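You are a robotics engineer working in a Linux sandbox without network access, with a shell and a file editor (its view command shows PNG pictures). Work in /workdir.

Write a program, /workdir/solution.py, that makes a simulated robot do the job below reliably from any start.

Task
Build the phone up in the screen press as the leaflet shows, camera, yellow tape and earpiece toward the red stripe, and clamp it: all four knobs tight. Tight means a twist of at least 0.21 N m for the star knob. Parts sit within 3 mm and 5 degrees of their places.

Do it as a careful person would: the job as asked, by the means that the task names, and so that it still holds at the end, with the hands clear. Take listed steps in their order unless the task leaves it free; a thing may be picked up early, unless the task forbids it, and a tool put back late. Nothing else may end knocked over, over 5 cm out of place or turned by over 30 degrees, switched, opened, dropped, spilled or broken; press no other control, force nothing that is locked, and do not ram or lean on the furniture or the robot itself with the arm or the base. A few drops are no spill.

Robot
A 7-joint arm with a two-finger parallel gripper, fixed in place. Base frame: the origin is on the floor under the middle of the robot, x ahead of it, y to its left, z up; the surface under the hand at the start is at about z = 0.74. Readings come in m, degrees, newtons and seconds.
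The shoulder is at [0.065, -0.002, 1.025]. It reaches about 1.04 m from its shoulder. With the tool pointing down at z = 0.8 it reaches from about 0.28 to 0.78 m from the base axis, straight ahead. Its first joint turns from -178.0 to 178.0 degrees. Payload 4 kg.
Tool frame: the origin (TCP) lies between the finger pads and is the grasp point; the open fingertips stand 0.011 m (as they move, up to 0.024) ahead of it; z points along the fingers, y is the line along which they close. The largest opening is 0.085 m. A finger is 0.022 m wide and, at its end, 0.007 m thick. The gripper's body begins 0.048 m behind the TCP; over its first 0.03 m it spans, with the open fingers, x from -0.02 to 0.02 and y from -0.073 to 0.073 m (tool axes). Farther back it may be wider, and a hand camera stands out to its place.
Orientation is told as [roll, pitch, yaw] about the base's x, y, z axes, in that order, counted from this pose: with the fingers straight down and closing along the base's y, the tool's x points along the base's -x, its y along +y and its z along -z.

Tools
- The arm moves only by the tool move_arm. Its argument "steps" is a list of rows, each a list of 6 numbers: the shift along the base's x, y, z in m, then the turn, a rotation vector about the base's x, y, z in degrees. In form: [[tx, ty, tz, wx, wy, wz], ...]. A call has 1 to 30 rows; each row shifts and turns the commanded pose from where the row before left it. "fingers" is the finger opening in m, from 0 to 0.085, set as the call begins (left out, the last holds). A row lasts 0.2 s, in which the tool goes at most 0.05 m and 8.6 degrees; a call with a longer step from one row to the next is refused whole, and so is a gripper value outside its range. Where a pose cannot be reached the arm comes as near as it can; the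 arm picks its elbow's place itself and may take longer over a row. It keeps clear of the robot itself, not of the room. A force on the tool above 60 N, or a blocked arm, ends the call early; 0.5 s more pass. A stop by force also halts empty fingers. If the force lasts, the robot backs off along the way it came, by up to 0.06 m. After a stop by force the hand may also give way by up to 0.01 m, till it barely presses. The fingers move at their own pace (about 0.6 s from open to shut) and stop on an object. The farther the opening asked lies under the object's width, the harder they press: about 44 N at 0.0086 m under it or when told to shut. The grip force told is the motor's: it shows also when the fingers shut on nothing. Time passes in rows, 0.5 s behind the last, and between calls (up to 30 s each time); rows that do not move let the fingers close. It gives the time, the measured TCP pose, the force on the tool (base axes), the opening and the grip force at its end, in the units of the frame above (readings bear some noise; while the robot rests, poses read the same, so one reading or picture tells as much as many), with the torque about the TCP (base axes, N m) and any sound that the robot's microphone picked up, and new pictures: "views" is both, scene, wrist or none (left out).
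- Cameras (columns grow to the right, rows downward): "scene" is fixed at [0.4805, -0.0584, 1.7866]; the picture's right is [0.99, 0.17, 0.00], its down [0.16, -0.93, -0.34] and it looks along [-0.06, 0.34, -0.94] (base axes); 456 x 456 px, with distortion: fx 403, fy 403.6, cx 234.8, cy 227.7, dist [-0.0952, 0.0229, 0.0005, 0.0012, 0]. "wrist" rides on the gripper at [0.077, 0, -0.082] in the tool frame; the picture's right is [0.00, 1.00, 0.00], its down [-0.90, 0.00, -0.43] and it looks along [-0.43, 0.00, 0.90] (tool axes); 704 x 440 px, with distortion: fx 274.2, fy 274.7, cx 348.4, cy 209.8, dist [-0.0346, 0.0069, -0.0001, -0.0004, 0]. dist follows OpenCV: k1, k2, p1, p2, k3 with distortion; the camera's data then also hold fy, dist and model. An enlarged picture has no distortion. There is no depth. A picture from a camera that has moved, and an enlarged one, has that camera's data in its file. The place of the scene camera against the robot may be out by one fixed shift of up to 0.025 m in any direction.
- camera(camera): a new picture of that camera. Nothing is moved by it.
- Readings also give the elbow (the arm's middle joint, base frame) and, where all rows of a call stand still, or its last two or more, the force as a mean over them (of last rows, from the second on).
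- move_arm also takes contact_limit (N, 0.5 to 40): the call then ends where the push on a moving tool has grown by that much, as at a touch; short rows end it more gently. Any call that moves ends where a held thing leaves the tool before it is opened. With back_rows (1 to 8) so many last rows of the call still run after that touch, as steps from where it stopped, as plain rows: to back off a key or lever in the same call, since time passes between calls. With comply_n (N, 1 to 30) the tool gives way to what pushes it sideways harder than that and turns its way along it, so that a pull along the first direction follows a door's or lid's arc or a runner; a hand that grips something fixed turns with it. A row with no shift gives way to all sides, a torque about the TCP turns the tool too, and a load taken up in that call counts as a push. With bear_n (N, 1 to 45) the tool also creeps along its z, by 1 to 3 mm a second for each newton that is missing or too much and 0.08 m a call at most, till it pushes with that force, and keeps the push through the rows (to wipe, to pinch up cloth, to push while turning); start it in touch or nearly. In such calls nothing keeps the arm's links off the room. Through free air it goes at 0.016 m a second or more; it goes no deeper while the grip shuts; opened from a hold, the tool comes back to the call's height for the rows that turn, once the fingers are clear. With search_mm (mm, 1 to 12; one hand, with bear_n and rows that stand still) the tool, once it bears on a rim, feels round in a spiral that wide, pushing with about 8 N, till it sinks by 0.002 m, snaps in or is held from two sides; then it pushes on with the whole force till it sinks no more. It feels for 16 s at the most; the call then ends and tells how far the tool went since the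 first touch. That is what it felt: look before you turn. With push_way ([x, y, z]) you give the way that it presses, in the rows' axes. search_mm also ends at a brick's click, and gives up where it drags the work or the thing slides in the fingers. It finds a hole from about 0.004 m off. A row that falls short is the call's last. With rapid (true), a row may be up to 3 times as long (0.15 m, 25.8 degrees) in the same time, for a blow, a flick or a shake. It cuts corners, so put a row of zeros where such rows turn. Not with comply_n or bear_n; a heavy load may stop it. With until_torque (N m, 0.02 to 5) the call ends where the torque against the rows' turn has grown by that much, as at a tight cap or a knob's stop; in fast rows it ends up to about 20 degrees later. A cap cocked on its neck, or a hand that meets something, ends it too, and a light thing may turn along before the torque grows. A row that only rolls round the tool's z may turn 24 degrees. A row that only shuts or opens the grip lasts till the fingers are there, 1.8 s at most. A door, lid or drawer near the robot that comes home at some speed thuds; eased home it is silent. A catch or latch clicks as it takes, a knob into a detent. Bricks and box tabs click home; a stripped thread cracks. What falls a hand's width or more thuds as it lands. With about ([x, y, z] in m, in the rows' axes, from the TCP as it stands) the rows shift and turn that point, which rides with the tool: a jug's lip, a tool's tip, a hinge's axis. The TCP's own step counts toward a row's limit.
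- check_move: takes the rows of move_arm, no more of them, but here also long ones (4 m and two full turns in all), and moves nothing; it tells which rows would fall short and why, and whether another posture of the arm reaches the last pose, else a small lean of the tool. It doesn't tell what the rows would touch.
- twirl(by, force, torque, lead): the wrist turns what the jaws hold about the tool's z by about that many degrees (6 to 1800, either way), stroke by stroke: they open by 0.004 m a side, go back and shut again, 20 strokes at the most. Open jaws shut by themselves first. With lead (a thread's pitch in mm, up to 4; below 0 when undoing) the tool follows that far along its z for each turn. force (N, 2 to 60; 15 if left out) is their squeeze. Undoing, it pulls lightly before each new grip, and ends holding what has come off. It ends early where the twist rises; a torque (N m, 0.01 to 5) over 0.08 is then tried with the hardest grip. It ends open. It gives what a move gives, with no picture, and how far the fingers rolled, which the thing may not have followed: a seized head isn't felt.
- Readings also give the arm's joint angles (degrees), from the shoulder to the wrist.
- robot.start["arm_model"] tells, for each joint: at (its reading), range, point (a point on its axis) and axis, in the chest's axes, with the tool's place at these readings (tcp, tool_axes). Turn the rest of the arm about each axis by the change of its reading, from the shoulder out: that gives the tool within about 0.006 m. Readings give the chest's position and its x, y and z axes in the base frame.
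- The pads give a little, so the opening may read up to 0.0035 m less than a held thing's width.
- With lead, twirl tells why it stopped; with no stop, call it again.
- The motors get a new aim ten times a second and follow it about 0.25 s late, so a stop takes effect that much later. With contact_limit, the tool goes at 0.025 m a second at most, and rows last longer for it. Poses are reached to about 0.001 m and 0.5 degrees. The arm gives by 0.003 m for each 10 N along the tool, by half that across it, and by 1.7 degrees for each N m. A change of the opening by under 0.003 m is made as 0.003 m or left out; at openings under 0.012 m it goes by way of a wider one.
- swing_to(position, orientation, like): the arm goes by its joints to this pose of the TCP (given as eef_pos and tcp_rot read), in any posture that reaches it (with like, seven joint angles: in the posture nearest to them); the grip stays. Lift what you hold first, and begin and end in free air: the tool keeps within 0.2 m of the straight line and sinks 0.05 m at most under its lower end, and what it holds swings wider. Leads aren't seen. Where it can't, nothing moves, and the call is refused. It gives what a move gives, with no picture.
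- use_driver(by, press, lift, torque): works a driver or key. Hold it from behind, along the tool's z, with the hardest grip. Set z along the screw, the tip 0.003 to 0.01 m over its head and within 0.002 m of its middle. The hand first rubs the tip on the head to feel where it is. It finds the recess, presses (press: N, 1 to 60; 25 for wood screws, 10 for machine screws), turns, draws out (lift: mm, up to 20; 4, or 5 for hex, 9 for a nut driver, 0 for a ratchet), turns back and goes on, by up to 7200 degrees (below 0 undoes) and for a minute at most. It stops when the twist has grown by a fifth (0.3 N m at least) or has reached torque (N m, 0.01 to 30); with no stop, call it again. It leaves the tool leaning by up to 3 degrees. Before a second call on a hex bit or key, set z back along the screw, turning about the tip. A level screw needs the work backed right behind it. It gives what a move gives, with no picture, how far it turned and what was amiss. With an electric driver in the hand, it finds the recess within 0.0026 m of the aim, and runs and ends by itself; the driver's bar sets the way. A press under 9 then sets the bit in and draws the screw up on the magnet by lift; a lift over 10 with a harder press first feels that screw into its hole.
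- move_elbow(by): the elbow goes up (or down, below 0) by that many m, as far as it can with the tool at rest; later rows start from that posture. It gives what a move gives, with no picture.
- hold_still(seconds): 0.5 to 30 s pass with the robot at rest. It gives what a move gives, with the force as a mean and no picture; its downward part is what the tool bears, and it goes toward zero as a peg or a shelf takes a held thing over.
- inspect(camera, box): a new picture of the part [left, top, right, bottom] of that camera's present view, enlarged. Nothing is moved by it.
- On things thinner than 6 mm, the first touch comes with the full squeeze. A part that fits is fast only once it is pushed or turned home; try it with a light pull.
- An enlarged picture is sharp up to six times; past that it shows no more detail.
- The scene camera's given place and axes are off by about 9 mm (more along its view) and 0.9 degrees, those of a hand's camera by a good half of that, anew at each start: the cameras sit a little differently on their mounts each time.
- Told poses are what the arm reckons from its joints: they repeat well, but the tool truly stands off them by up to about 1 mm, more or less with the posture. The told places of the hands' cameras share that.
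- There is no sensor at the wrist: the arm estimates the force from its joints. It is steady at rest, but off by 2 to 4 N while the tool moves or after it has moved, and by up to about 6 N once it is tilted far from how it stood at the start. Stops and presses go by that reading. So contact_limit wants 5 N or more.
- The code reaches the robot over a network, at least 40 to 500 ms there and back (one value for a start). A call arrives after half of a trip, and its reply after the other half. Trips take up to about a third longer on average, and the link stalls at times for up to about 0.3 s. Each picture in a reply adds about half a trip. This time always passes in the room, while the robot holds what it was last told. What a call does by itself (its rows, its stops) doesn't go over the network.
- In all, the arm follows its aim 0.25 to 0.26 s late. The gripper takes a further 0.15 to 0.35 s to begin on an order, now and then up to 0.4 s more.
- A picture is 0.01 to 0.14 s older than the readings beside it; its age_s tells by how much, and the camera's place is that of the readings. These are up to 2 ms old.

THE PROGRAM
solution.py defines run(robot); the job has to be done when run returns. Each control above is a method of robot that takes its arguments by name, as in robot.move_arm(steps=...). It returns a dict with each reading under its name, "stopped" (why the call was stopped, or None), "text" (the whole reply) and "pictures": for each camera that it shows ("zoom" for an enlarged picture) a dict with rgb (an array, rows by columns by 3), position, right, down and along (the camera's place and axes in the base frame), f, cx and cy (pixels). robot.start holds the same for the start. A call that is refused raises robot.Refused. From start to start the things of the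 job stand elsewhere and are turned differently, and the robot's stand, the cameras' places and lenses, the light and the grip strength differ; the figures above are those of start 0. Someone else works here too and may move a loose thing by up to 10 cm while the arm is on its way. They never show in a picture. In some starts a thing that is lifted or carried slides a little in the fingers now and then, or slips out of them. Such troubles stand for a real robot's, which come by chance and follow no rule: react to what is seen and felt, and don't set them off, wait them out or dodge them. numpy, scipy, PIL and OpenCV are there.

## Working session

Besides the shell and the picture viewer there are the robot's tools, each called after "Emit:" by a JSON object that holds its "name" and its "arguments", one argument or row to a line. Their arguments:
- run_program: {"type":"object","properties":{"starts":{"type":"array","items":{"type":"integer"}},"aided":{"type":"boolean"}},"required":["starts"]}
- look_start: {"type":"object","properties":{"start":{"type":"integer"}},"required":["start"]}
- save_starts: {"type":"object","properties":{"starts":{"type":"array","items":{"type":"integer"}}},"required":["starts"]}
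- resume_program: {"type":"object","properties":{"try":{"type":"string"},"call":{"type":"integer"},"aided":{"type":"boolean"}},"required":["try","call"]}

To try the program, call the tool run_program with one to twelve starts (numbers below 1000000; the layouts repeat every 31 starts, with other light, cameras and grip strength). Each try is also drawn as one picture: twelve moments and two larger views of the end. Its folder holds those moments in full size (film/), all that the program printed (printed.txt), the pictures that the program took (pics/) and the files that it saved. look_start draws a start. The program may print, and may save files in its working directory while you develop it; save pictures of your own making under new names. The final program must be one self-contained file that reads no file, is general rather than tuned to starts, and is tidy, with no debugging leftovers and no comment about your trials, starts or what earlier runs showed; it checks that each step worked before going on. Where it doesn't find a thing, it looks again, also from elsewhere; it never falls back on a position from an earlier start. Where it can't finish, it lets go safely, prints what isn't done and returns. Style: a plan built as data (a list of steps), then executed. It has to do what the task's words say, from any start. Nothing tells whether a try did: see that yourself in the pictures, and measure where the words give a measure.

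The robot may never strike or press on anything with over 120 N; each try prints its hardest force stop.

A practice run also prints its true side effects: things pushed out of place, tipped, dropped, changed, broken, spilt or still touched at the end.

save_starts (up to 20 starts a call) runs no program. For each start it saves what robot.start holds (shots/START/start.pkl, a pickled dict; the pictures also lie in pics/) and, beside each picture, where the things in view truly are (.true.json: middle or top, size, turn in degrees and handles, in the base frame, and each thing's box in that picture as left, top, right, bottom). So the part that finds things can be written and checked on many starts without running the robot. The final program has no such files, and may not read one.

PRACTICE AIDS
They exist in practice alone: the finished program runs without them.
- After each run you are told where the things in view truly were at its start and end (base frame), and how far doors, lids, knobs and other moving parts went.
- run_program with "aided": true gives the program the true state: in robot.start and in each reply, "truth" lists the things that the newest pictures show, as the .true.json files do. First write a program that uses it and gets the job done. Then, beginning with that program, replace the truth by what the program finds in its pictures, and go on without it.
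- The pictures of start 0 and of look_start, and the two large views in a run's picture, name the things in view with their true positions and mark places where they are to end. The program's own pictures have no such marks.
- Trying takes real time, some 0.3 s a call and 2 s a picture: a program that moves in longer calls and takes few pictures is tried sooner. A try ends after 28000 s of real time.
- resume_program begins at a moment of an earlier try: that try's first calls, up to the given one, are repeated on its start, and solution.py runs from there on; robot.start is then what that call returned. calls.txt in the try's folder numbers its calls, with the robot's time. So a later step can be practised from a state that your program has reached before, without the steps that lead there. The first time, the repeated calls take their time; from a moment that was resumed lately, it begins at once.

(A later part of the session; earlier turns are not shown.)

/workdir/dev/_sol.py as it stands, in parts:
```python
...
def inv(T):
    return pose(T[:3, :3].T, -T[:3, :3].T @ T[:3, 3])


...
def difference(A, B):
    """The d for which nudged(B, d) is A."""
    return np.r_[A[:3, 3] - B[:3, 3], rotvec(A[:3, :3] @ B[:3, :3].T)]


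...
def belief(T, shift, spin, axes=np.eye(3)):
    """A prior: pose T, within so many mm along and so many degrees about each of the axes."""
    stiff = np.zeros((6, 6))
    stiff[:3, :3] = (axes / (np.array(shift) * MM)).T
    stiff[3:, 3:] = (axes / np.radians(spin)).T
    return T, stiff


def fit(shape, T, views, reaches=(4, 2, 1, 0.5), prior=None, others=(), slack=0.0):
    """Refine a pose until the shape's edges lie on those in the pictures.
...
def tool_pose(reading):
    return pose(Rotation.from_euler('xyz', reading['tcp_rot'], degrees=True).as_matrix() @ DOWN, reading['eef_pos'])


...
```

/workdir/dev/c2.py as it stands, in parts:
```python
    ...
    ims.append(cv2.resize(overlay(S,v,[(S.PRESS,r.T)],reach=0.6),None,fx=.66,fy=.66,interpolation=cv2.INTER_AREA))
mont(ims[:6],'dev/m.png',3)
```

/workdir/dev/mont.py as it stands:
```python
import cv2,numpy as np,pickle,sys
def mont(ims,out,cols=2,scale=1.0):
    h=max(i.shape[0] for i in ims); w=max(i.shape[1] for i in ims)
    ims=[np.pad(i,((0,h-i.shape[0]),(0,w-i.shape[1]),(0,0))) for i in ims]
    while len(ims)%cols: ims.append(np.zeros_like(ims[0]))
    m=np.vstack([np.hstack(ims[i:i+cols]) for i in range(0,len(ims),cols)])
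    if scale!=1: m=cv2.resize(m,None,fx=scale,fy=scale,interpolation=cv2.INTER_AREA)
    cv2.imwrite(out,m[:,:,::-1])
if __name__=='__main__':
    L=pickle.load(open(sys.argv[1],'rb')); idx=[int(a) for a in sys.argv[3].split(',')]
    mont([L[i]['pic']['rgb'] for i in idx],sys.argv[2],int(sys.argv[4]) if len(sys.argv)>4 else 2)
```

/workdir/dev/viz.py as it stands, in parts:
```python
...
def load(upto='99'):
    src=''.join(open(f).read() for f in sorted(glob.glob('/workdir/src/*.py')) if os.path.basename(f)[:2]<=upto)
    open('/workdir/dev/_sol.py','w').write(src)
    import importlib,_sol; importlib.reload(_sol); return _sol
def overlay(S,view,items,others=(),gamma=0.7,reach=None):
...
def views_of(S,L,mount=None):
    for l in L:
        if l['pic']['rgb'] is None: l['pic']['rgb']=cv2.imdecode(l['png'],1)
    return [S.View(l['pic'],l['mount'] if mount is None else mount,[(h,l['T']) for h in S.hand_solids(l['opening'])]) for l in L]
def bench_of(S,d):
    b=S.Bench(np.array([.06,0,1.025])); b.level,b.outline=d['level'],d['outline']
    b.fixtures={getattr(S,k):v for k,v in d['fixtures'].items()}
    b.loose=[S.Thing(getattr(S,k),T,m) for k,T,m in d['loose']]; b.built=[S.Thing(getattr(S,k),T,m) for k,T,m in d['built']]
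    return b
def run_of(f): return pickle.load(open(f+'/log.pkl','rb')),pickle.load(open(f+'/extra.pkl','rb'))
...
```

Emit:
{"name": "run_program", "arguments": {
  "starts": [2,0,1,4]
}}

```text
start 2: the program ran to its end; ended at 1750 s after 1022 calls; force stops 0; side effects: none; picture: runs/027_start2/film.png
truly, at the start (base frame, m): gold phone housing middle [0.126, 0.516, 0.76], turned -41.0 degrees; blue logic board middle [0.035, 0.635, 0.758], turned -41.0 degrees; flat phone battery middle [0.107, 0.718, 0.758], turned -41.0 degrees; new phone screen middle [0.185, 0.584, 0.758], turned -41.0 degrees; orange pressure pad middle [0.244, 0.652, 0.76], turned -41.0 degrees; blue corner stop middle [0.511, 0.185, 0.759], turned -137.0 degrees; blue corner stop middle [0.554, 0.268, 0.759], turned 165.0 degrees; blue corner stop middle [0.61, 0.015, 0.751], turned 121.0 degrees; blue corner stop middle [0.497, 0.018, 0.751], turned 120.0 degrees; clamp bar middle [0.482, 0.331, 0.761], turned -45.0 degrees; clamp bar middle [0.522, 0.291, 0.761], turned -45.0 degrees; yellow spacer middle [0.333, 0.282, 0.745], turned -69.0 degrees; yellow spacer middle [0.71, 0.291, 0.745], turned -123.0 degrees; yellow spacer middle [0.734, 0.101, 0.745], turned 125.0 degrees; yellow spacer middle [0.603, 0.215, 0.753], turned -135.0 degrees; star knob middle [0.192, 0.357, 0.75], turned -93.0 degrees
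truly, at the end (base frame, m): gold phone housing middle [0.332, 0.431, 0.762], turned -45.0 degrees; blue logic board middle [0.36, 0.403, 0.762], turned -46.0 degrees; flat phone battery middle [0.323, 0.439, 0.762], turned -45.0 degrees; new phone screen middle [0.185, 0.584, 0.758], turned -41.0 degrees; orange pressure pad middle [0.244, 0.652, 0.76], turned -41.0 degrees; blue corner stop middle [0.309, 0.495, 0.76], turned 45.0 degrees; blue corner stop middle [0.396, 0.408, 0.76], turned -45.0 degrees; blue corner stop middle [0.356, 0.368, 0.76], turned -135.0 degrees; blue corner stop middle [0.269, 0.454, 0.76], turned 134.0 degrees; clamp bar middle [0.482, 0.331, 0.761], turned -45.0 degrees; clamp bar middle [0.522, 0.291, 0.761], turned -45.0 degrees; yellow spacer middle [0.333, 0.282, 0.745], turned -69.0 degrees; yellow spacer middle [0.71, 0.291, 0.745], turned -123.0 degrees; yellow spacer middle [0.734, 0.101, 0.745], turned 125.0 degrees; yellow spacer middle [0.602, 0.215, 0.753], turned -135.0 degrees; star knob middle [0.192, 0.357, 0.75], turned -93.0 degrees

start 0: the program ran to its end; ended at 2230 s after 1333 calls; force stops 0; side effects: none; picture: runs/027_start0/film.png
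truly, at the start (base frame, m): gold phone housing middle [0.224, 0.453, 0.76], turned -53.0 degrees; blue logic board middle [0.16, 0.588, 0.758], turned -53.0 degrees; flat phone battery middle [0.248, 0.654, 0.758], turned -53.0 degrees; new phone screen middle [0.296, 0.507, 0.758], turned -53.0 degrees; orange pressure pad middle [0.368, 0.561, 0.76], turned -53.0 degrees; blue corner stop middle [0.686, 0.339, 0.751], turned 125.0 degrees; blue corner stop middle [0.725, -0.015, 0.751], turned -98.0 degrees; blue corner stop middle [0.44, 0.233, 0.746], turned -54.0 degrees; blue corner stop middle [0.728, 0.164, 0.759], turned -168.0 degrees; clamp bar middle [0.624, 0.26, 0.761], turned -45.0 degrees; clamp bar middle [0.663, 0.22, 0.761], turned -45.0 degrees; yellow spacer middle [0.537, 0.495, 0.745], turned -157.0 degrees; yellow spacer middle [0.615, 0.454, 0.745], turned -51.0 degrees; yellow spacer middle [0.54, 0.049, 0.745], turned 53.0 degrees; yellow spacer middle [0.472, 0.114, 0.745], turned 92.0 degrees; star knob middle [0.893, 0.102, 0.75], turned -105.0 degrees
truly, at the end (base frame, m): gold phone housing middle [0.474, 0.36, 0.762], turned -45.0 degrees; blue logic board middle [0.501, 0.33, 0.765], turned -45.0 degrees; flat phone battery middle [0.248, 0.654, 0.758], turned -53.0 degrees; new phone screen middle [0.296, 0.507, 0.758], turned -53.0 degrees; orange pressure pad middle [0.368, 0.561, 0.76], turned -53.0 degrees; blue corner stop middle [0.497, 0.297, 0.76], turned -135.0 degrees; blue corner stop middle [0.45, 0.424, 0.76], turned 44.0 degrees; clamp bar middle [0.624, 0.26, 0.761], turned -45.0 degrees; clamp bar middle [0.663, 0.22, 0.761], turned -45.0 degrees; yellow spacer middle [0.537, 0.495, 0.745], turned -157.0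 degrees; yellow spacer middle [0.615, 0.454, 0.745], turned -51.0 degrees; yellow spacer middle [0.54, 0.049, 0.745], turned 53.0 degrees; yellow spacer middle [0.472, 0.114, 0.745], turned 92.0 degrees; star knob middle [0.893, 0.102, 0.75], turned -105.0 degrees; star knob middle [0.832, 0.258, 0.75], turned 61.0 degrees; star knob middle [0.589, 0.002, 0.75], turned -168.0 degrees

start 1: the program ran to its end; ended at 1613 s after 987 calls; force stops 0; side effects: none; picture: runs/027_start1/film.png
truly, at the start (base frame, m): gold phone housing middle [0.144, 0.496, 0.76], turned -41.0 degrees; blue logic board middle [0.053, 0.615, 0.758], turned -41.0 degrees; flat phone battery middle [0.125, 0.698, 0.758], turned -41.0 degrees; new phone screen middle [0.203, 0.564, 0.758], turned -41.0 degrees; orange pressure pad middle [0.262, 0.632, 0.76], turned -41.0 degrees; blue corner stop middle [0.433, 0.447, 0.751], turned 15.0 degrees; blue corner stop middle [0.475, 0.027, 0.751], turned -149.0 degrees; blue corner stop middle [0.375, 0.135, 0.746], turned -69.0 degrees; blue corner stop middle [0.628, -0.029, 0.748], turned -41.0 degrees; clamp bar middle [0.518, 0.295, 0.761], turned -45.0 degrees; clamp bar middle [0.557, 0.256, 0.761], turned -45.0 degrees; yellow spacer middle [0.528, 0.161, 0.753], turned 116.0 degrees; yellow spacer middle [0.662, 0.09, 0.753], turned 14.0 degrees; yellow spacer middle [0.668, 0.217, 0.753], turned -93.0 degrees; yellow spacer middle [0.61, 0.17, 0.753], turned 63.0 degrees; star knob middle [0.339, 0.262, 0.75], turned -76.0 degrees
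truly, at the end (base frame, m): gold phone housing middle [0.368, 0.396, 0.762], turned -45.0 degrees; blue logic board middle [0.396, 0.368, 0.762], turned -45.0 degrees; flat phone battery middle [0.359, 0.405, 0.762], turned -46.0 degrees; new phone screen middle [0.203, 0.564, 0.758], turned -41.0 degrees; orange pressure pad middle [0.262, 0.632, 0.76], turned -41.0 degrees; blue corner stop middle [0.431, 0.373, 0.76], turned -45.0 degrees; blue corner stop middle [0.305, 0.42, 0.76], turned 135.0 degrees; blue corner stop middle [0.344, 0.459, 0.76], turned 45.0 degrees; blue corner stop middle [0.391, 0.333, 0.76], turned -136.0 degrees; clamp bar middle [0.518, 0.295, 0.761], turned -45.0 degrees; clamp bar middle [0.557, 0.256, 0.761], turned -45.0 degrees; yellow spacer middle [0.528, 0.161, 0.753], turned 116.0 degrees; yellow spacer middle [0.662, 0.09, 0.753], turned 14.0 degrees; yellow spacer middle [0.668, 0.217, 0.753], turned -93.0 degrees; yellow spacer middle [0.61, 0.17, 0.753], turned 63.0 degrees; star knob middle [0.339, 0.262, 0.75], turned -76.0 degrees

start 4: the program ran to its end; ended at 949 s after 580 calls; force stops 0; side effects: sp stop3 is still touched; picture: runs/027_start4/film.png
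truly, at the start (base frame, m): gold phone housing middle [0.196, 0.417, 0.76], turned -54.0 degrees; blue logic board middle [0.133, 0.553, 0.758], turned -54.0 degrees; flat phone battery middle [0.221, 0.619, 0.758], turned -54.0 degrees; new phone screen middle [0.268, 0.471, 0.758], turned -54.0 degrees; orange pressure pad middle [0.341, 0.524, 0.76], turned -54.0 degrees; blue corner stop middle [0.353, 0.267, 0.75], turned 173.0 degrees; blue corner stop middle [0.587, 0.325, 0.751], turned -176.0 degrees; blue corner stop middle [0.394, 0.101, 0.746], turned -19.0 degrees; blue corner stop middle [0.762, -0.041, 0.746], turned 114.0 degrees; clamp bar middle [0.601, 0.234, 0.761], turned -47.0 degrees; clamp bar middle [0.639, 0.193, 0.761], turned -47.0 degrees; yellow spacer middle [0.848, 0.211, 0.745], turned 152.0 degrees; yellow spacer middle [0.5, 0.009, 0.745], turned -166.0 degrees; yellow spacer middle [0.716, -0.133, 0.745], turned -108.0 degrees; yellow spacer middle [0.704, 0.273, 0.749], turned -42.0 degrees; star knob middle [0.354, 0.219, 0.75], turned -50.0 degrees
truly, at the end (base frame, m): gold phone housing middle [0.196, 0.417, 0.76], turned -54.0 degrees; blue logic board middle [0.133, 0.553, 0.758], turned -54.0 degrees; flat phone battery middle [0.221, 0.619, 0.758], turned -54.0 degrees; new phone screen middle [0.268, 0.471, 0.758], turned -54.0 degrees; orange pressure pad middle [0.341, 0.524, 0.76], turned -54.0 degrees; blue corner stop middle [0.276, 0.285, 0.75], turned -156.0 degrees; blue corner stop middle [0.376, 0.349, 0.76], turned 135.0 degrees; blue corner stop middle [0.394, 0.101, 0.746], turned -19.0 degrees; blue corner stop middle [0.007, 0.637, 0.778], turned 98.0 degrees; clamp bar middle [0.601, 0.234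, 0.761], turned -47.0 degrees; clamp bar middle [0.639, 0.193, 0.761], turned -47.0 degrees; yellow spacer middle [0.848, 0.211, 0.745], turned 152.0 degrees; yellow spacer middle [0.5, 0.009, 0.745], turned -166.0 degrees; yellow spacer middle [0.716, -0.133, 0.745], turned -108.0 degrees; yellow spacer middle [0.704, 0.273, 0.749], turned -42.0 degrees; star knob middle [0.354, 0.219, 0.75], turned -50.0 degrees
```

```bash
cd /workdir; for d in runs/02[7-9]_* runs/030_*; do echo "#### $d"; grep -v '^$' $d/printed.txt | grep -v '^ regard\|^ sight\|^ choose\|^ pick\|^ examine\|^ let_go\|twirl' | cut -c1-200; done
```

```text
#### runs/027_start0
 calibrate #42 p13 [473.4 359.9 758.4] yaw -45.2 tilt 0.0
== corner stops
 lower #90 p24 short 8.2 lag [-0.2   0.    5.01] F [-0.8  1.4  5.8]
 lower #139 p35 short 8.4 lag [-0.55 -0.77  3.25] F [-0.3  1.2  5. ]
   #142 move_arm {'bear_n': 10, 'search_mm': 3} -> stopped in row 3: it sank and bears again, or is held from two sides; the commanded pose is now the measured one [536.7 337.5 789.1] F [1.5, 0.5, -0.
 inspect #151 p38 True 0.88 off 1.5 [-0.3  -0.23  1.25] [0.3 1.1 0. ]
 lower #192 p47 short 0.8 lag [ 0.   -0.    3.81] F [-1.1 -0.8  5.8]
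 inspect #203 p50 True 0.54 off 1.3 [ 0.28 -0.4   0.82] [ 0.6  0.8 -0.1]
 lower #271 p65 short 8.1 lag [-0.2  -0.    5.11] F [-0.5 -1.1  8.6]
 lower #314 p74 short 0.4 lag [-0.1  0.   3.4] F [-0.1  0.4  4.2]
 inspect #325 p77 True 0.65 off 0.7 [ 0.   -0.5   0.28] [0.2 0.3 0.2]
 lower #382 p90 short 8.9 lag [-0.1 -0.3  3.6] F [-1.2 -1.1  7.3]
 lower #430 p101 short 0.8 lag [ 0.75 -0.68  3.13] F [-1.3 -0.7  4.6]
 inspect #447 p106 False 0.46 off 4.1 [ 0.59 -1.3   2.95] [ 2.6 -0.5  0.2]
corner stops: the part does not sit in its seat
 lower #581 p135 short 7.3 lag [0.2  0.1  4.27] F [0.  0.1 7.9]
 lower #604 p140 short -1.4 lag [ 0.4  -0.1   1.64] F [ 0.4 -0.1  3.8]
 inspect #615 p143 True 0.62 off 2.2 [0.52 0.25 1.52] [ 1.3  0.4 -1.9]
== housing
 lower #686 p159 short 0.3 lag [ 0.06 -0.15  0.25] F [-0.8  0.   1.4]
 inspect #697 p162 True 0.90 off 1.2 [ 0.83 -0.47  0.45] [-0.2 -0.2  0.1]
== logic board
 lower #758 p178 short -0.2 lag [0.35 0.11 0.21] F [-0.2  0.5  0.3]
 inspect #774 p183 False 0.78 off 7.2 [ 0.69 -2.2   3.56] [-6.7 -1.  -0.4]
logic board: the part does not sit in its seat
logic board: the part is nowhere in sight
logic board: the part is nowhere in sight
logic board: the part is nowhere in sight
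logic board: the part is nowhere in sight
logic board: the part is nowhere in sight
TROUBLE the part is nowhere in sight
t 2229.8 real 947.5636537075043 cpu 184.463309522
#### runs/027_start1
 calibrate #42 p13 [367.4 396.2 757.8] yaw -45.3 tilt 0.0
== corner stops
 lower #110 p28 short 9.0 lag [0.55 0.54 3.06] F [-1.4 -1.3  6.6]
 lower #132 p33 short 0.6 lag [0.31 1.02 3.07] F [-0.5  0.1  5.3]
 inspect #143 p36 True 0.79 off 1.7 [-0.06 -0.77  1.06] [ 0.9 -0.9  0.6]
 lower #188 p47 short -0.2 lag [0.   0.   2.76] F [ 0.7 -1.   5.6]
 inspect #199 p50 True 0.81 off 1.5 [ 0.31 -0.5   0.5 ] [ 1.3  0.5 -1.9]
 lower #270 p65 short 0.2 lag [0.   0.1  3.24] F [-0.5 -0.5  8.4]
 inspect #284 p69 True 0.75 off 1.0 [-0.47 -0.25  0.62] [-0.   1.6 -0.3]
   #305 swing_to {} -> the held thing left the tool; the commanded pose is now the measured one [538.  122.4 803.5] F [-0.4, -0.9, 0.5] M [0.07, -0.03, 0.27] op 18.3  
corner stops: the part slipped out of the fingers
 lower #382 p92 short -0.6 lag [0.   0.   2.37] F [-0.6  0.   5.8]
 inspect #394 p95 True 1.00 off 0.5 [ 0.46 -0.07  0.  ] [-0.  -0.1  0. ]
== housing
 lower #445 p107 short 0.7 lag [ 0.15 -0.27  0.65] F [0.4 0.5 1. ]
 inspect #456 p110 True 0.93 off 0.6 [-0.03  0.14  0.46] [-0.  -0.1 -0.1]
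== logic board
 lower #523 p126 short 0.2 lag [0.17 0.5  0.27] F [0.9 1.9 0.5]
 inspect #533 p129 True 0.71 off 2.3 [-0.24 -0.11  1.81] [-0.7  0.5 -0.4]
== battery
 lower #590 p143 short -0.4 lag [-0.47  0.16 -0.02] F [-1.5  1.1  0.2]
 inspect #606 p148 False 0.54 off 3.5 [-0.39 -0.31  2.33] [ 2.3  0.4 -0.6]
battery: the part does not sit in its seat
battery: the part is nowhere in sight
battery: the part is nowhere in sight
battery: the part is nowhere in sight
battery: the part is nowhere in sight
battery: the part is nowhere in sight
TROUBLE the part is nowhere in sight
t 1612.1 real 715.1536247730255 cpu 127.920140651
#### runs/027_start2
 calibrate #42 p13 [332.  430.2 757.6] yaw -45.0 tilt 0.0
== corner stops
 lower #83 p22 short -0.2 lag [0.1  0.   2.78] F [-1.4 -1.4  4.9]
 inspect #94 p25 True 0.95 off 0.7 [-0.2  -0.63  0.  ] [-0.1  0.1 -0.1]
 lower #156 p40 short 8.7 lag [-0.5  -0.2   3.34] F [-1.5 -1.7  6.6]
 lower #178 p45 short 1.0 lag [-0.07  0.36  3.33] F [-2.2 -1.   4.5]
 inspect #189 p48 True 0.65 off 2.9 [ 0.63 -0.87  2.58] [-0.4 -0.1 -0.1]
 lower #257 p63 short 8.2 lag [-0.   -0.1   5.13] F [-2.1 -4.6 10.2]
 lower #306 p74 short 8.8 lag [0.2  1.54 3.47] F [-2.1 -1.9  6.9]
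   #309 move_arm {'bear_n': 10, 'search_mm': 3} -> stopped in row 3: it sank and bears again, or is held from two sides; the commanded pose is now the measured one [400.1 402.  785.3] F [-0.4, 0.0, 1.
 inspect #321 p78 True 0.92 off 1.1 [ 0.01 -0.18  1.  ] [-0.2  0.3  0.2]
 lower #388 p93 short 8.3 lag [-0.56  0.75  3.41] F [-1.1 -2.   6.4]
 lower #436 p104 short 0.3 lag [-1.    0.6   3.17] F [-0.8 -1.   4.6]
 inspect #447 p107 True 0.92 off 1.0 [-0.58  0.27  0.19] [-0.9 -0.6  0.1]
== housing
 lower #514 p123 short 0.6 lag [-1.   -0.15  0.56] F [ 0.2 -0.2  0.9]
 inspect #525 p126 True 0.80 off 1.0 [-0.78 -0.21  0.47] [-0.1 -0.1  0.1]
== logic board
 lower #588 p142 short -0.5 lag [-0.42 -0.39  0.14] F [-0.2  0.6  0.1]
 inspect #601 p146 True 0.88 off 2.4 [-1.17 -0.3   1.17] [-0.2 -1.1 -1.1]
== battery
 lower #669 p162 short -0.8 lag [-0.03  0.93 -0.81] F [-0.8  0.1  0.9]
 inspect #686 p167 False 0.58 off 3.4 [-0.27 -1.05  2.85] [ 0.1  0.7 -0.2]
battery: the part does not sit in its seat
battery: the part is nowhere in sight
battery: the part is nowhere in sight
battery: the part is nowhere in sight
battery: the part is nowhere in sight
battery: the part is nowhere in sight
TROUBLE the part is nowhere in sight
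t 1749.1 real 746.9116153717041 cpu 109.629504544
#### runs/027_start4
 calibrate #42 p13 [439.1 326.5 759.3] yaw -45.1 tilt 0.0
== corner stops
 lower #114 p28 short 0.3 lag [ 0.1  -0.1   3.28] F [-1.6 -1.3  6.2]
 inspect #131 p33 False 0.00 off 4.2 [ 0.   -4.24  0.  ] [0. 0. 0.]
corner stops: the part does not sit in its seat
   REFUSED swing_to it found no way there; nothing moved
 lower #264 p60 short -0.9 lag [-1.44 -0.03  2.14] F [-1.1 -1.7  4.6]
 inspect #275 p63 True 1.00 off 0.4 [ 0.17 -0.18  0.05] [0.1 0.1 0.9]
corner stops: the part is not where it was
corner stops: no clear way for the arm
   REFUSED swing_to it found no way there; nothing moved
   REFUSED swing_to it found no way there; nothing moved
   REFUSED swing_to it found no way there; nothing moved
   REFUSED swing_to it found no way there; nothing moved
corner stops: no clear way for the arm
   REFUSED swing_to it found no way there; nothing moved
corner stops: no clear way for the arm
   REFUSED swing_to it found no way there; nothing moved
   REFUSED swing_to it found no way there; nothing moved
   REFUSED swing_to it found no way there; nothing moved
corner stops: no clear way for the arm
TROUBLE no clear way for the arm
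t 948.7 real 427.17101526260376 cpu 54.592109036
#### runs/030_*grep: runs/030_*/printed.txt: No such file or directory
```

```bash
cd /workdir && ls -l --time-style=full-iso runs/027*/printed.txt runs/027*/solution.py | cut -c30-; grep -v '^$' runs/027_start2/printed.txt | sed -n '1,100p' | cut -c1-170
```

```text
79 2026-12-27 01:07:15.844853582 +0000 runs/027_start0/printed.txt
31 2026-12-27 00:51:27.131294630 +0000 runs/027_start0/solution.py
45 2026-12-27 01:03:23.448843780 +0000 runs/027_start1/printed.txt
31 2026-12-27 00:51:27.170813978 +0000 runs/027_start1/solution.py
06 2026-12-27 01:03:55.004845111 +0000 runs/027_start2/printed.txt
31 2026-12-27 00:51:27.013416906 +0000 runs/027_start2/solution.py
67 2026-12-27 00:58:35.239230297 +0000 runs/027_start4/printed.txt
31 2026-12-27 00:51:26.963978820 +0000 runs/027_start4/solution.py
 calibrate #42 p13 [332.  430.2 757.6] yaw -45.0 tilt 0.0
== corner stops
 examine_small #49 p16 STOP True [510.1 178.6 757.2] yaw 43.0 tilt 0.0
 choose #49 p16 w21+12 0>0 seat
 regard #60 p18 0.81 [ 0.61  0.    0.74  0.02  0.4  -0.08] op 20.8
 pick #61 p18 True 0.81 op 20.8 grip 32
 regard #65 p19 0.67 [-0.19 -0.11  0.01  0.01  0.1  -0.02] op 20.8
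 sight #66 p20 0.93 [-0.41 -0.18 -0.01] [ 0.  -0.   0.1]
 regard #75 p21 0.63 [ 0.27  0.06  0.   -0.01  0.02  0.07] op 20.8
 sight #76 p22 0.94 [-0.08 -0.06  0.08] [-0. -0.  0.]
 lower #83 p22 short -0.2 lag [0.1  0.   2.78] F [-1.4 -1.4  4.9]
 regard #85 p23 0.59 [-0.   -0.03 -0.    0.   -0.01  0.03] op 20.8
 let_go #85 [-65.4  33.1  -0. ] yaw -89.9 tilt 0.3 F [-1.3 -1.2  4.7]
 inspect #94 p25 True 0.95 off 0.7 [-0.2  -0.63  0.  ] [-0.1  0.1 -0.1]
 examine_small #102 p28 STOP True [602.   16.1 749.1] yaw -59.1 tilt 0.0
 choose #102 p28 w21+12 0>0 seat
 regard #113 p30 0.63 [ 0.32 -0.02 -0.01 -0.02 -0.12  0.05] op 20.8
 pick #114 p30 True 0.63 op 20.8 grip 32
 regard #118 p31 0.68 [-0.25  0.04  0.02 -0.    0.24 -0.06] op 20.8
 sight #119 p32 0.91 [ 0.09  0.46 -0.06] [ 0.  0. -0.]
 regard #128 p33 0.76 [-0.12 -0.07  0.02 -0.    0.23  0.  ] op 20.8
 sight #129 p34 0.93 [ 0.04  0.74 -0.06] [ 0.  0. -0.]
 regard #132 p35 0.78 [-0.2  -0.05  0.03  0.01  0.36 -0.05] op 20.8
 sight #133 p36 0.88 [-0.01  0.88 -0.02] [ 0.  0. -0.]
 regard #142 p37 0.76 [-0.48 -0.    0.02  0.01  0.3  -0.06] op 20.8
 sight #143 p38 0.94 [ 0.26  0.92 -0.1 ] [0. 0. 0.]
 regard #152 p39 0.76 [-0.16 -0.    0.02  0.    0.24 -0.03] op 20.8
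 sight #153 p40 0.85 [ 0.07  0.67 -0.01] [0. 0. 0.]
 lower #156 p40 short 8.7 lag [-0.5  -0.2   3.34] F [-1.5 -1.7  6.6]
 regard #158 p41 0.61 [ 0.03 -0.01  0.01  0.    0.09 -0.  ] op 20.8
 regard #161 p42 0.79 [-0.04 -0.05  0.01 -0.01  0.07  0.04] op 20.8
 sight #162 p43 0.86 [-0.27  0.62 -0.01] [ 0.  0. -0.]
 regard #171 p44 0.81 [ 0.    0.01  0.01 -0.    0.17  0.03] op 20.8
 sight #172 p45 0.95 [ 0.1   0.91 -0.12] [ 0.  0. -0.]
 lower #178 p45 short 1.0 lag [-0.07  0.36  3.33] F [-2.2 -1.   4.5]
 regard #180 p46 0.61 [ 0.05  0.01  0.01  0.01  0.09 -0.04] op 20.8
 let_go #180 [ 64.7 -32.    0.6] yaw 90.1 tilt 0.4 F [-2.2 -1.1  4.6]
 inspect #189 p48 True 0.65 off 2.9 [ 0.63 -0.87  2.58] [-0.4 -0.1 -0.1]
 examine_small #196 p51 STOP True [547.1 264.6 757.2] yaw -15.3 tilt 0.0
 choose #196 p51 w21+12 0>0 seat
 regard #207 p53 0.63 [-0.24 -0.38 -0.01 -0.02  0.2   0.02] op 20.8
 pick #208 p53 True 0.63 op 20.8 grip 32
 regard #212 p54 0.57 [ 0.28  0.12  0.   -0.    0.01  0.02] op 20.8
 sight #213 p55 0.96 [0.05 0.01 0.22] [0. 0. 0.]
 regard #222 p56 0.63 [-0.04 -0.62  0.   -0.02  0.02  0.14] op 20.8
 sight #223 p57 0.95 [0.03 0.12 0.06] [ 0.  0. -0.]
 regard #232 p58 0.56 [ 0.08  0.01 -0.   -0.01  0.02  0.12] op 20.8
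 sight #233 p59 0.96 [-0.    0.18  0.15] [ 0.  0. -0.]
 regard #242 p60 0.60 [-0.03 -0.   -0.   -0.01  0.02  0.07] op 20.8
 sight #243 p61 0.97 [-0.07  0.12  0.09] [ 0.  0. -0.]
 regard #252 p62 0.60 [ 0.05  0.02  0.   -0.01  0.01  0.05] op 20.8
 sight #253 p63 0.97 [-0.02  0.03  0.17] [ 0.  0. -0.]
 lower #257 p63 short 8.2 lag [-0.   -0.1   5.13] F [-2.1 -4.6 10.2]
 regard #259 p64 0.86 [-0.26  0.14  0.01  0.01 -0.14  0.11] op 20.8
 regard #262 p65 0.61 [ 0.95 -0.05  0.    0.   -0.01 -0.04] op 20.8
 sight #263 p66 0.97 [-0.11  0.16  0.2 ] [ 0.  0. -0.]
 regard #272 p67 0.62 [ 0.35  0.02  0.   -0.01  0.    0.02] op 20.8
 sight #273 p68 0.97 [0.06 0.09 0.09] [ 0.  0. -0.]
 regard #282 p69 0.64 [-0.18  0.02 -0.   -0.01  0.03  0.06] op 20.8
 sight #283 p70 0.96 [-0.06 -0.07  0.05] [ 0.  0. -0.]
 regard #292 p71 0.71 [ 0.04  0.    0.   -0.01  0.03  0.02] op 20.8
 sight #293 p72 0.96 [-0.08  0.32  0.17] [ 0.  0. -0.]
 regard #302 p73 0.67 [-0.12  0.01  0.   -0.01  0.03 -0.  ] op 20.8
 sight #303 p74 0.95 [0.05 0.15 0.2 ] [ 0.  0. -0.]
 lower #306 p74 short 8.8 lag [0.2  1.54 3.47] F [-2.1 -1.9  6.9]
 regard #308 p75 0.71 [-0.19  0.02  0.    0.   -0.04  0.05] op 20.8
   #309 move_arm {'bear_n': 10, 'search_mm': 3} -> stopped in row 3: it sank and bears again, or is held from two sides; the commanded pose is now the measured one [400.1
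 let_go #309 [65.6 31.7  0.5] yaw 179.6 tilt 0.5 F [-0.4  0.   1.1]
 inspect #321 p78 True 0.92 off 1.1 [ 0.01 -0.18  1.  ] [-0.2  0.3  0.2]
 examine_small #328 p81 STOP True [489.5  19.6 749.1] yaw -60.1 tilt 0.0
 choose #328 p81 w21+12 0>0 seat
 regard #339 p83 0.96 [ 0.84 -0.16  0.02  0.   -0.22 -0.04] op 20.8
 pick #340 p83 True 0.96 op 20.8 grip 32
 regard #344 p84 0.61 [ 0.12  0.17  0.   -0.01 -0.03  0.04] op 20.8
 sight #345 p85 0.83 [-0.35  0.42  0.06] [ 0. -0. -0.]
 regard #354 p86 0.63 [-0.04 -0.1   0.01 -0.01 -0.12 -0.02] op 20.8
 sight #355 p87 0.85 [-0.09  0.64 -0.02] [ 0. -0.  0.]
 regard #364 p88 0.73 [-0.1   0.    0.01 -0.   -0.14 -0.02] op 20.8
 sight #365 p89 0.87 [-0.15  0.56 -0.08] [-0. -0. -0.]
 regard #374 p90 0.54 [-0.01  0.01  0.01 -0.01 -0.09  0.01] op 20.8
 sight #375 p91 0.87 [-0.05  0.48 -0.12] [-0. -0. -0.]
 regard #384 p92 0.69 [-0.62 -0.04  0.01 -0.01 -0.11 -0.02] op 20.8
 sight #385 p93 0.89 [-0.04  0.54 -0.03] [ 0. -0.  0.]
 lower #388 p93 short 8.3 lag [-0.56  0.75  3.41] F [-1.1 -2.   6.4]
 regard #390 p94 0.75 [-0.33 -0.17  0.02 -0.01 -0.19 -0.04] op 20.8
 regard #393 p95 0.54 [ 0.24  0.07  0.01 -0.01 -0.04  0.02] op 20.8
 sight #394 p96 0.86 [-0.11  0.67 -0.01] [ 0. -0. -0.]
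 regard #403 p97 0.54 [-0.07 -0.03  0.   -0.01 -0.04 -0.01] op 20.8
 sight #404 p98 0.88 [-0.01  0.65 -0.09] [-0. -0.  0.]
 regard #413 p99 0.57 [-0.    0.04  0.01 -0.   -0.06 -0.  ] op 20.8
 sight #414 p100 0.88 [-0.19  0.38 -0.03] [ 0. -0.  0.]
 regard #419 p101 0.54 [-0.15 -0.01  0.01 -0.01 -0.06 -0.01] op 20.8
 sight #420 p102 0.87 [-0.15  0.32 -0.04] [ 0. -0.  0.]
 regard #429 p103 0.63 [-0.04  0.03  0.01 -0.01 -0.08 -0.  ] op 20.8
 sight #430 p104 0.85 [-0.34  0.47 -0.14] [-0. -0.  0.]
 lower #436 p104 short 0.3 lag [-1.    0.6   3.17] F [-0.8 -1.   4.6]
 regard #438 p105 0.69 [ 0.03 -0.02  0.02  0.   -0.17 -0.06] op 20.8
 let_go #438 [-66.2 -31.9   0.3] yaw 0.1 tilt 0.5 F [-0.9 -0.8  4.6]
 inspect #447 p107 True 0.92 off 1.0 [-0.58  0.27  0.19] [-0.9 -0.6  0.1]
== housing
```

```bash
cd /workdir && cat > dev/v2.py <<'E'
# zoomed overlay of held part and press at a few pictures, with free fits
import sys; sys.path.insert(0,'dev')
from viz import *
S=load('89'); L,E=run_of(sys.argv[1]); ims=[]; np.set_printoptions(suppress=True,precision=2,linewidth=170)
cols=int(sys.argv[2]); P=E['bench']['fixtures']['PRESS']
for k in map(int,sys.argv[3:]):
    l=L[k]; v=views_of(S,[l])[0]; nxt=L[k+1] if L[k+1]['held'] else l
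    sh=getattr(S,nxt['held'][0]); T=l['T']@nxt['held'][1]; ax=l['T'][:3,:3]
    r=S.fit(sh,T,[v],(2,1,.6,.4,.3),S.belief(T,(5,5,5),(3,5,3),ax)); d=S.difference(S.inv(l['T'])@r.T,nxt['held'][1])
    print(k,l['tag'],(S.inv(P)@T)[:3,3]*1e3,'free %.2f'%r.score,(S.inv(l['T'])@r.T)[:3,3]*1e3,d[:3]*1e3,np.degrees(d[3:]),(S.inv(P)@r.T)[:3,3]*1e3)
    im=overlay(S,v,[(sh,T),(S.PRESS,P)],reach=1,others=[])
    cv2.putText(im,'%d %s'%(k,l['tag']),(5,20),0,.7,(255,255,255),2); ims.append(im)
mont(ims,'dev/m.png',cols)
E
python3 dev/v2.py runs/027_start2 2 53 62 64 75 39 41
```

```text
53 regard [268.51  35.91  -0.54] free 0.80 [ 0.63  3.9  28.66] [-0.94 -0.22  1.55] [ 0.51 -0.44  0.1 ] [267.58  35.63  -2.09]
62 regard [64.59 33.19 13.62] free 0.79 [ 0.68  3.66 28.15] [-1.2   0.05  1.03] [ 0.02 -2.71  0.01] [65.8  33.25 12.6 ]
64 regard [64.63 32.47  3.26] free 0.87 [ 1.48  3.62 27.15] [-0.12 -0.13  0.04] [ 0.49 -0.74  0.33] [64.75 32.34  3.22]
75 regard [65.77 32.56  8.63] free 0.80 [ 2.    3.73 27.34] [-0.64 -0.02  0.22] [ 0.22 -2.    0.18] [66.41 32.55  8.41]
39 regard [ 64.54 -31.    13.08] free 0.75 [-1.56  4.52 26.17] [ 0.38  0.15 -0.1 ] [-0.23 -2.5   0.61] [ 64.92 -31.15  13.17]
41 regard [ 64.63 -31.85   5.74] free 0.81 [-3.58  4.35 28.29] [-1.67 -0.01  2.01] [-0.05 -4.37  0.35] [ 62.92 -31.84   3.77]
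```

View /workdir/dev/m.png

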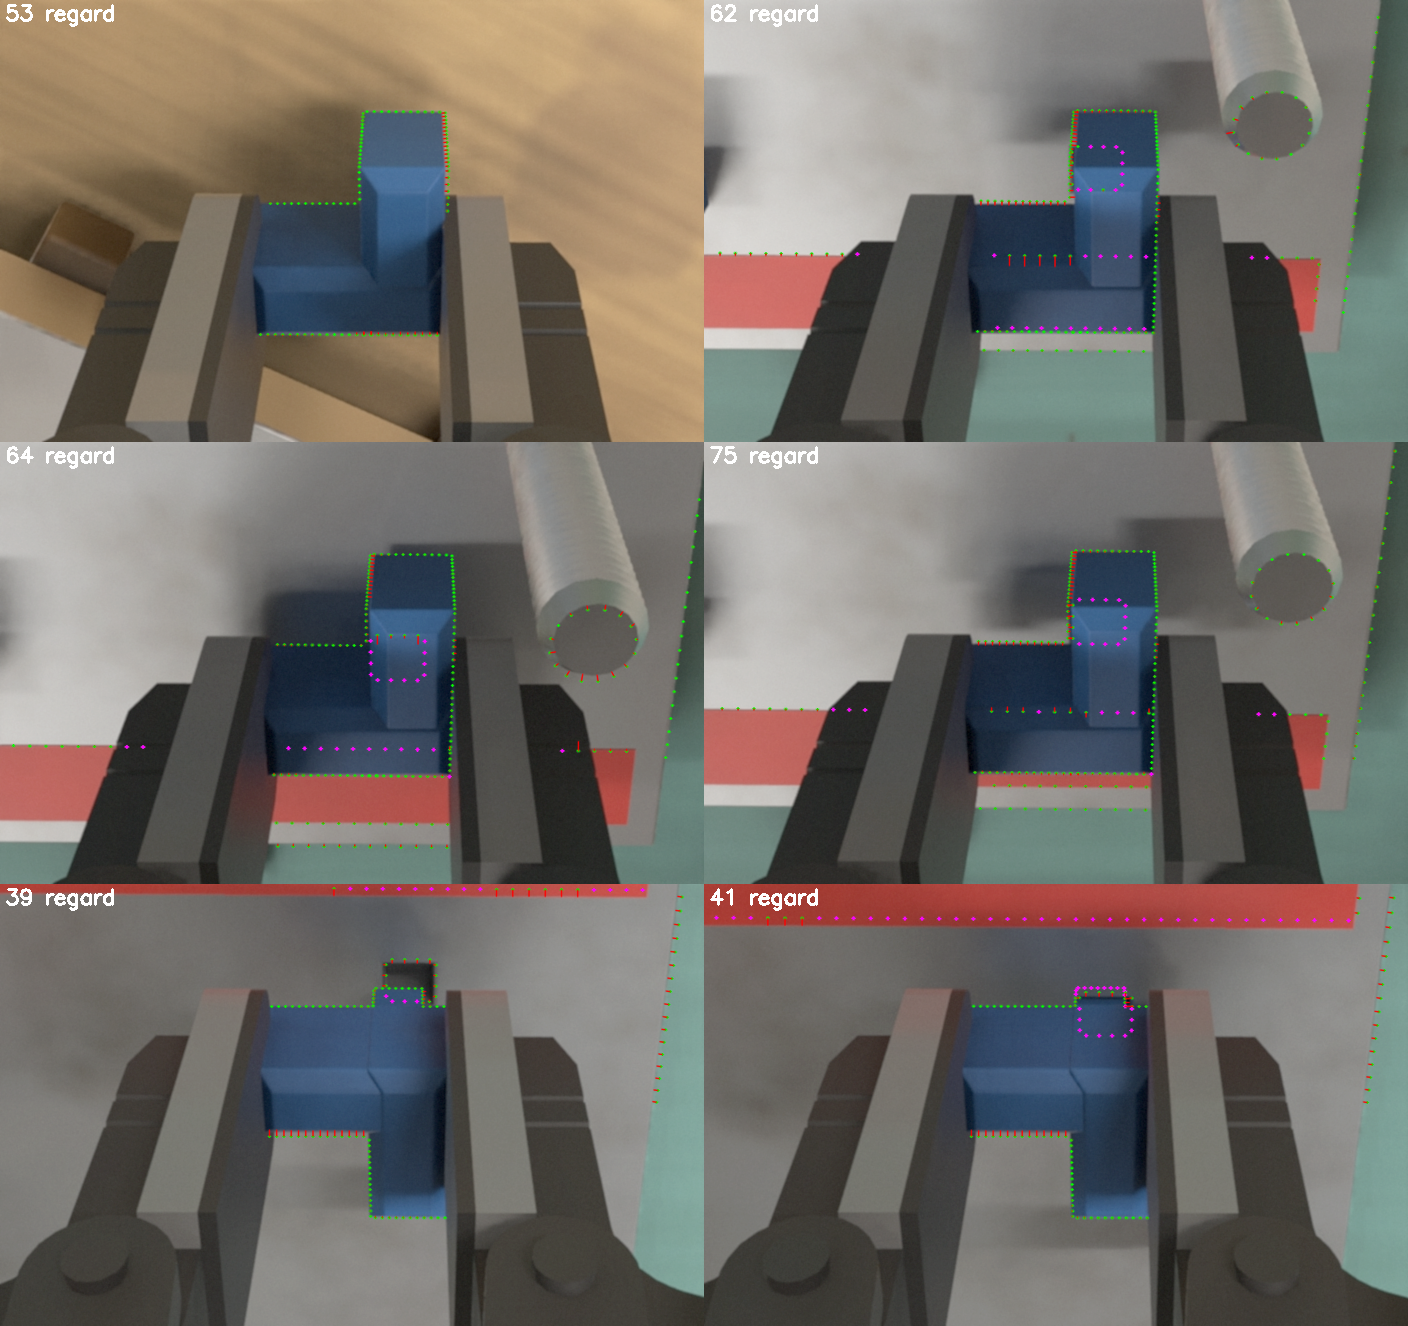

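```bash
cd /workdir && python3 - <<'E'
import sys; sys.path.insert(0,'/workdir/dev')
from viz import *
S=load('89'); np.set_printoptions(suppress=True,precision=2,linewidth=170)
L,E=run_of('/workdir/runs/027_start2'); P=E['bench']['fixtures']['PRESS']
pic={l['call']:l for l in L}
for c,n,k,o in E['reads']:
    if 118<=c<=160 or 243<=c<=259:
        if 'eef_pos' in o:
            T=S.inv(P)@S.tool_pose(o); print(c,n,T[:3,3]*1e3,o['tcp_rot'],np.array(o['joint angles']), len(k.get('steps',[])))
        else: print(c,'   pic',(S.inv(P)@pic[c]['T'])[:3,3]*1e3)
E
```

```text
118    pic [ 65.33 -27.69  53.44]
119    pic [ 65.6  -27.76  53.44]
120 move_arm [ 65.89 -27.49  38.97] [-0.2, 0.1, 135.1] [ 51.   39.8   0.7 100.5  -0.5  39.6 -95. ] 4
121 hold_still [ 65.82 -27.42  39.17] [-0.2, 0.1, 135.1] [ 51.   39.8   0.7 100.5  -0.5  39.6 -95. ] 0
122 move_arm [ 66.6  -28.91  39.07] [0.1, -0.4, 135.0] [ 50.3  39.8   0.3 100.5  -0.9  39.8 -94.4] 4
123 hold_still [ 66.6  -28.91  39.27] [0.1, -0.4, 135.0] [ 50.3  39.8   0.3 100.5  -0.9  39.8 -94.4] 0
124 move_arm [ 66.18 -27.63  39.07] [0.1, -0.3, 135.0] [ 50.4  39.9   0.4 100.2  -0.9  40.  -94.4] 4
125 hold_still [ 66.1  -27.56  39.17] [0.1, -0.3, 135.0] [ 50.4  39.9   0.4 100.2  -0.9  40.  -94.4] 0
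126 move_arm [ 65.96 -27.7   39.07] [-0.2, 0.3, 135.0] [ 51.3  39.8   1.  100.5  -0.5  39.6 -95.2] 4
127 hold_still [ 65.89 -27.63  39.07] [-0.2, 0.3, 135.0] [ 51.4  39.8   1.  100.5  -0.5  39.6 -95.2] 0
128    pic [ 65.02 -27.58  38.98]
129    pic [ 65.06 -27.6   39.06]
130 move_arm [ 66.18 -28.06  39.17] [0.1, -0.3, 135.0] [ 50.5  39.9   0.5 100.3  -1.   39.9 -94.4] 4
131 hold_still [ 66.18 -28.06  39.17] [0.1, -0.3, 135.0] [ 50.5  39.8   0.5 100.3  -1.   39.9 -94.4] 0
132    pic [ 65.31 -27.98  39.15]
133    pic [ 65.76 -27.96  39.12]
134 move_arm [ 66.53 -27.85  38.97] [-0.2, -0.8, 135.0] [ 50.   39.7   0.1 100.6  -1.3  39.4 -93.8] 4
135 hold_still [ 66.39 -27.85  39.17] [-0.2, -0.8, 135.0] [ 50.   39.7   0.1 100.6  -1.3  39.4 -93.8] 0
136 move_arm [ 66.46 -28.06  39.27] [0.3, -0.9, 135.0] [ 49.8  39.9   0.  100.1  -1.5  40.2 -93.6] 4
137 hold_still [ 66.39 -27.99  39.47] [0.3, -0.9, 135.1] [ 49.8  39.9   0.  100.1  -1.5  40.2 -93.6] 0
138 move_arm [ 65.96 -28.55  38.47] [-0.2, -0.4, 134.7] [ 50.6  39.7   0.6 100.7  -1.2  39.3 -94.4] 4
139 hold_still [ 65.96 -28.55  38.57] [-0.2, -0.4, 134.7] [ 50.5  39.7   0.6 100.7  -1.2  39.4 -94.4] 0
140 move_arm [ 66.32 -27.77  39.47] [0.1, -1.0, 135.1] [ 49.7  39.9   0.  100.3  -1.6  39.9 -93.4] 4
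141 hold_still [ 66.25 -27.7   39.67] [0.1, -1.0, 135.1] [ 49.7  39.8   0.  100.3  -1.6  39.9 -93.4] 0
142    pic [ 65.92 -27.44  39.6 ]
143    pic [ 65.91 -27.44  39.61]
144 move_arm [ 66.81 -27.7   39.47] [0.1, -1.0, 135.2] [ 49.7  39.9   0.  100.3  -1.6  39.9 -93.3] 4
145 hold_still [ 66.74 -27.63  39.57] [0.1, -1.0, 135.2] [ 49.7  39.9   0.  100.3  -1.6  39.9 -93.3] 0
146 move_arm [ 66.67 -28.55  38.17] [0.1, -1.0, 134.7] [ 49.9  39.9   0.2 100.5  -1.7  39.6 -93.7] 4
147 hold_still [ 66.67 -28.55  38.27] [0.1, -1.0, 134.7] [ 49.9  39.9   0.2 100.5  -1.7  39.6 -93.7] 0
148 move_arm [ 66.88 -28.06  39.57] [0.1, -0.9, 135.0] [ 49.8  39.8   0.2 100.3  -1.7  39.9 -93.4] 4
149 hold_still [ 66.88 -28.06  39.67] [0.1, -0.9, 135.0] [ 49.8  39.8   0.2 100.3  -1.7  39.9 -93.4] 0
150 move_arm [ 67.17 -26.93  39.37] [-0.1, -1.4, 135.0] [ 49.3  39.8  -0.2 100.5  -2.   39.5 -92.9] 4
151 hold_still [ 67.02 -26.93  39.47] [-0.1, -1.4, 135.0] [ 49.3  39.8  -0.2 100.4  -2.   39.5 -92.9] 0
152    pic [ 67.1  -26.71  39.32]
153    pic [ 67.1  -26.77  39.31]
154 move_arm [ 67.1  -26.86  36.77] [-0.1, -1.4, 135.0] [ 49.3  40.1  -0.1 100.5  -2.   39.2 -92.9] 3
155 move_arm [ 67.24 -27.14  35.47] [-0.1, -1.4, 135.0] [ 49.3  40.2  -0.1 100.5  -2.   39.1 -92.9] 3
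156 move_arm [ 67.02 -27.63  34.87] [-0.1, -1.4, 135.0] [ 49.3  40.3  -0.1 100.6  -2.   39.  -92.8] 3
157 hold_still [ 67.17 -27.63  32.07] [0.0, -1.3, 135.0] [ 49.3  40.6  -0.1 100.7  -2.   38.6 -92.8] 0
158    pic [ 67.14 -27.51  31.97]
159 move_arm [ 67.24 -26.71  42.47] [-0.2, -1.4, 135.0] [ 49.3  39.5  -0.1 100.3  -2.   39.9 -92.8] 4
160 hold_still [ 67.17 -26.79  42.17] [-0.1, -1.4, 135.0] [ 49.3  39.5  -0.1 100.3  -2.   39.9 -92.8] 0
243    pic [65.64 29.05 40.72]
244 move_arm [66.77 29.36 40.07] [-0.1, -0.3, -44.6] [50.1 45.2  0.4 87.8  0.1 47.2 85.5] 4
245 hold_still [66.77 29.36 40.37] [-0.1, -0.3, -44.6] [50.1 45.1  0.4 87.8  0.1 47.2 85.5] 0
246 move_arm [67.05 28.37 39.77] [-0.1, -0.3, -44.6] [50.1 45.1  0.3 88.   0.1 47.  85.4] 4
247 hold_still [67.05 28.37 39.87] [-0.1, -0.3, -44.6] [50.1 45.1  0.3 88.   0.1 47.  85.4] 0
248 move_arm [67.12 29.29 40.47] [-0.1, -0.3, -44.6] [50.1 45.1  0.2 87.8  0.2 47.1 85.4] 4
249 hold_still [67.12 29.15 40.27] [-0.1, -0.3, -44.6] [50.1 45.1  0.2 87.8  0.2 47.1 85.4] 0
250 move_arm [67.4  29.15 40.37] [-0.1, -0.4, -44.6] [50.  45.1  0.2 87.9  0.3 47.1 85.3] 4
251 hold_still [67.33 29.22 40.47] [-0.1, -0.4, -44.6] [50.  45.1  0.2 87.9  0.3 47.1 85.3] 0
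252    pic [66.22 29.58 40.75]
253    pic [66.13 29.5  40.71]
254 move_arm [67.19 29.5  37.77] [-0.1, -0.4, -44.6] [50.  45.4  0.2 87.9  0.4 46.8 85.3] 3
255 move_arm [67.05 28.93 35.87] [-0.1, -0.4, -44.5] [50.  45.5  0.1 88.   0.4 46.6 85.3] 3
256 move_arm [67.19 28.79 35.67] [0.0, -0.4, -44.5] [50.  45.5  0.1 88.1  0.4 46.5 85.3] 3
257 move_arm [67.26 28.72 35.47] [-0.1, -0.5, -44.6] [50.1 45.6  0.1 88.   0.5 46.5 85.1] 4
258 hold_still [67.33 28.65 30.27] [-0.2, -0.5, -44.6] [50.1 46.1  0.2 88.1  0.5 46.1 85.1] 0
259    pic [65.93 28.83 30.4 ]
```

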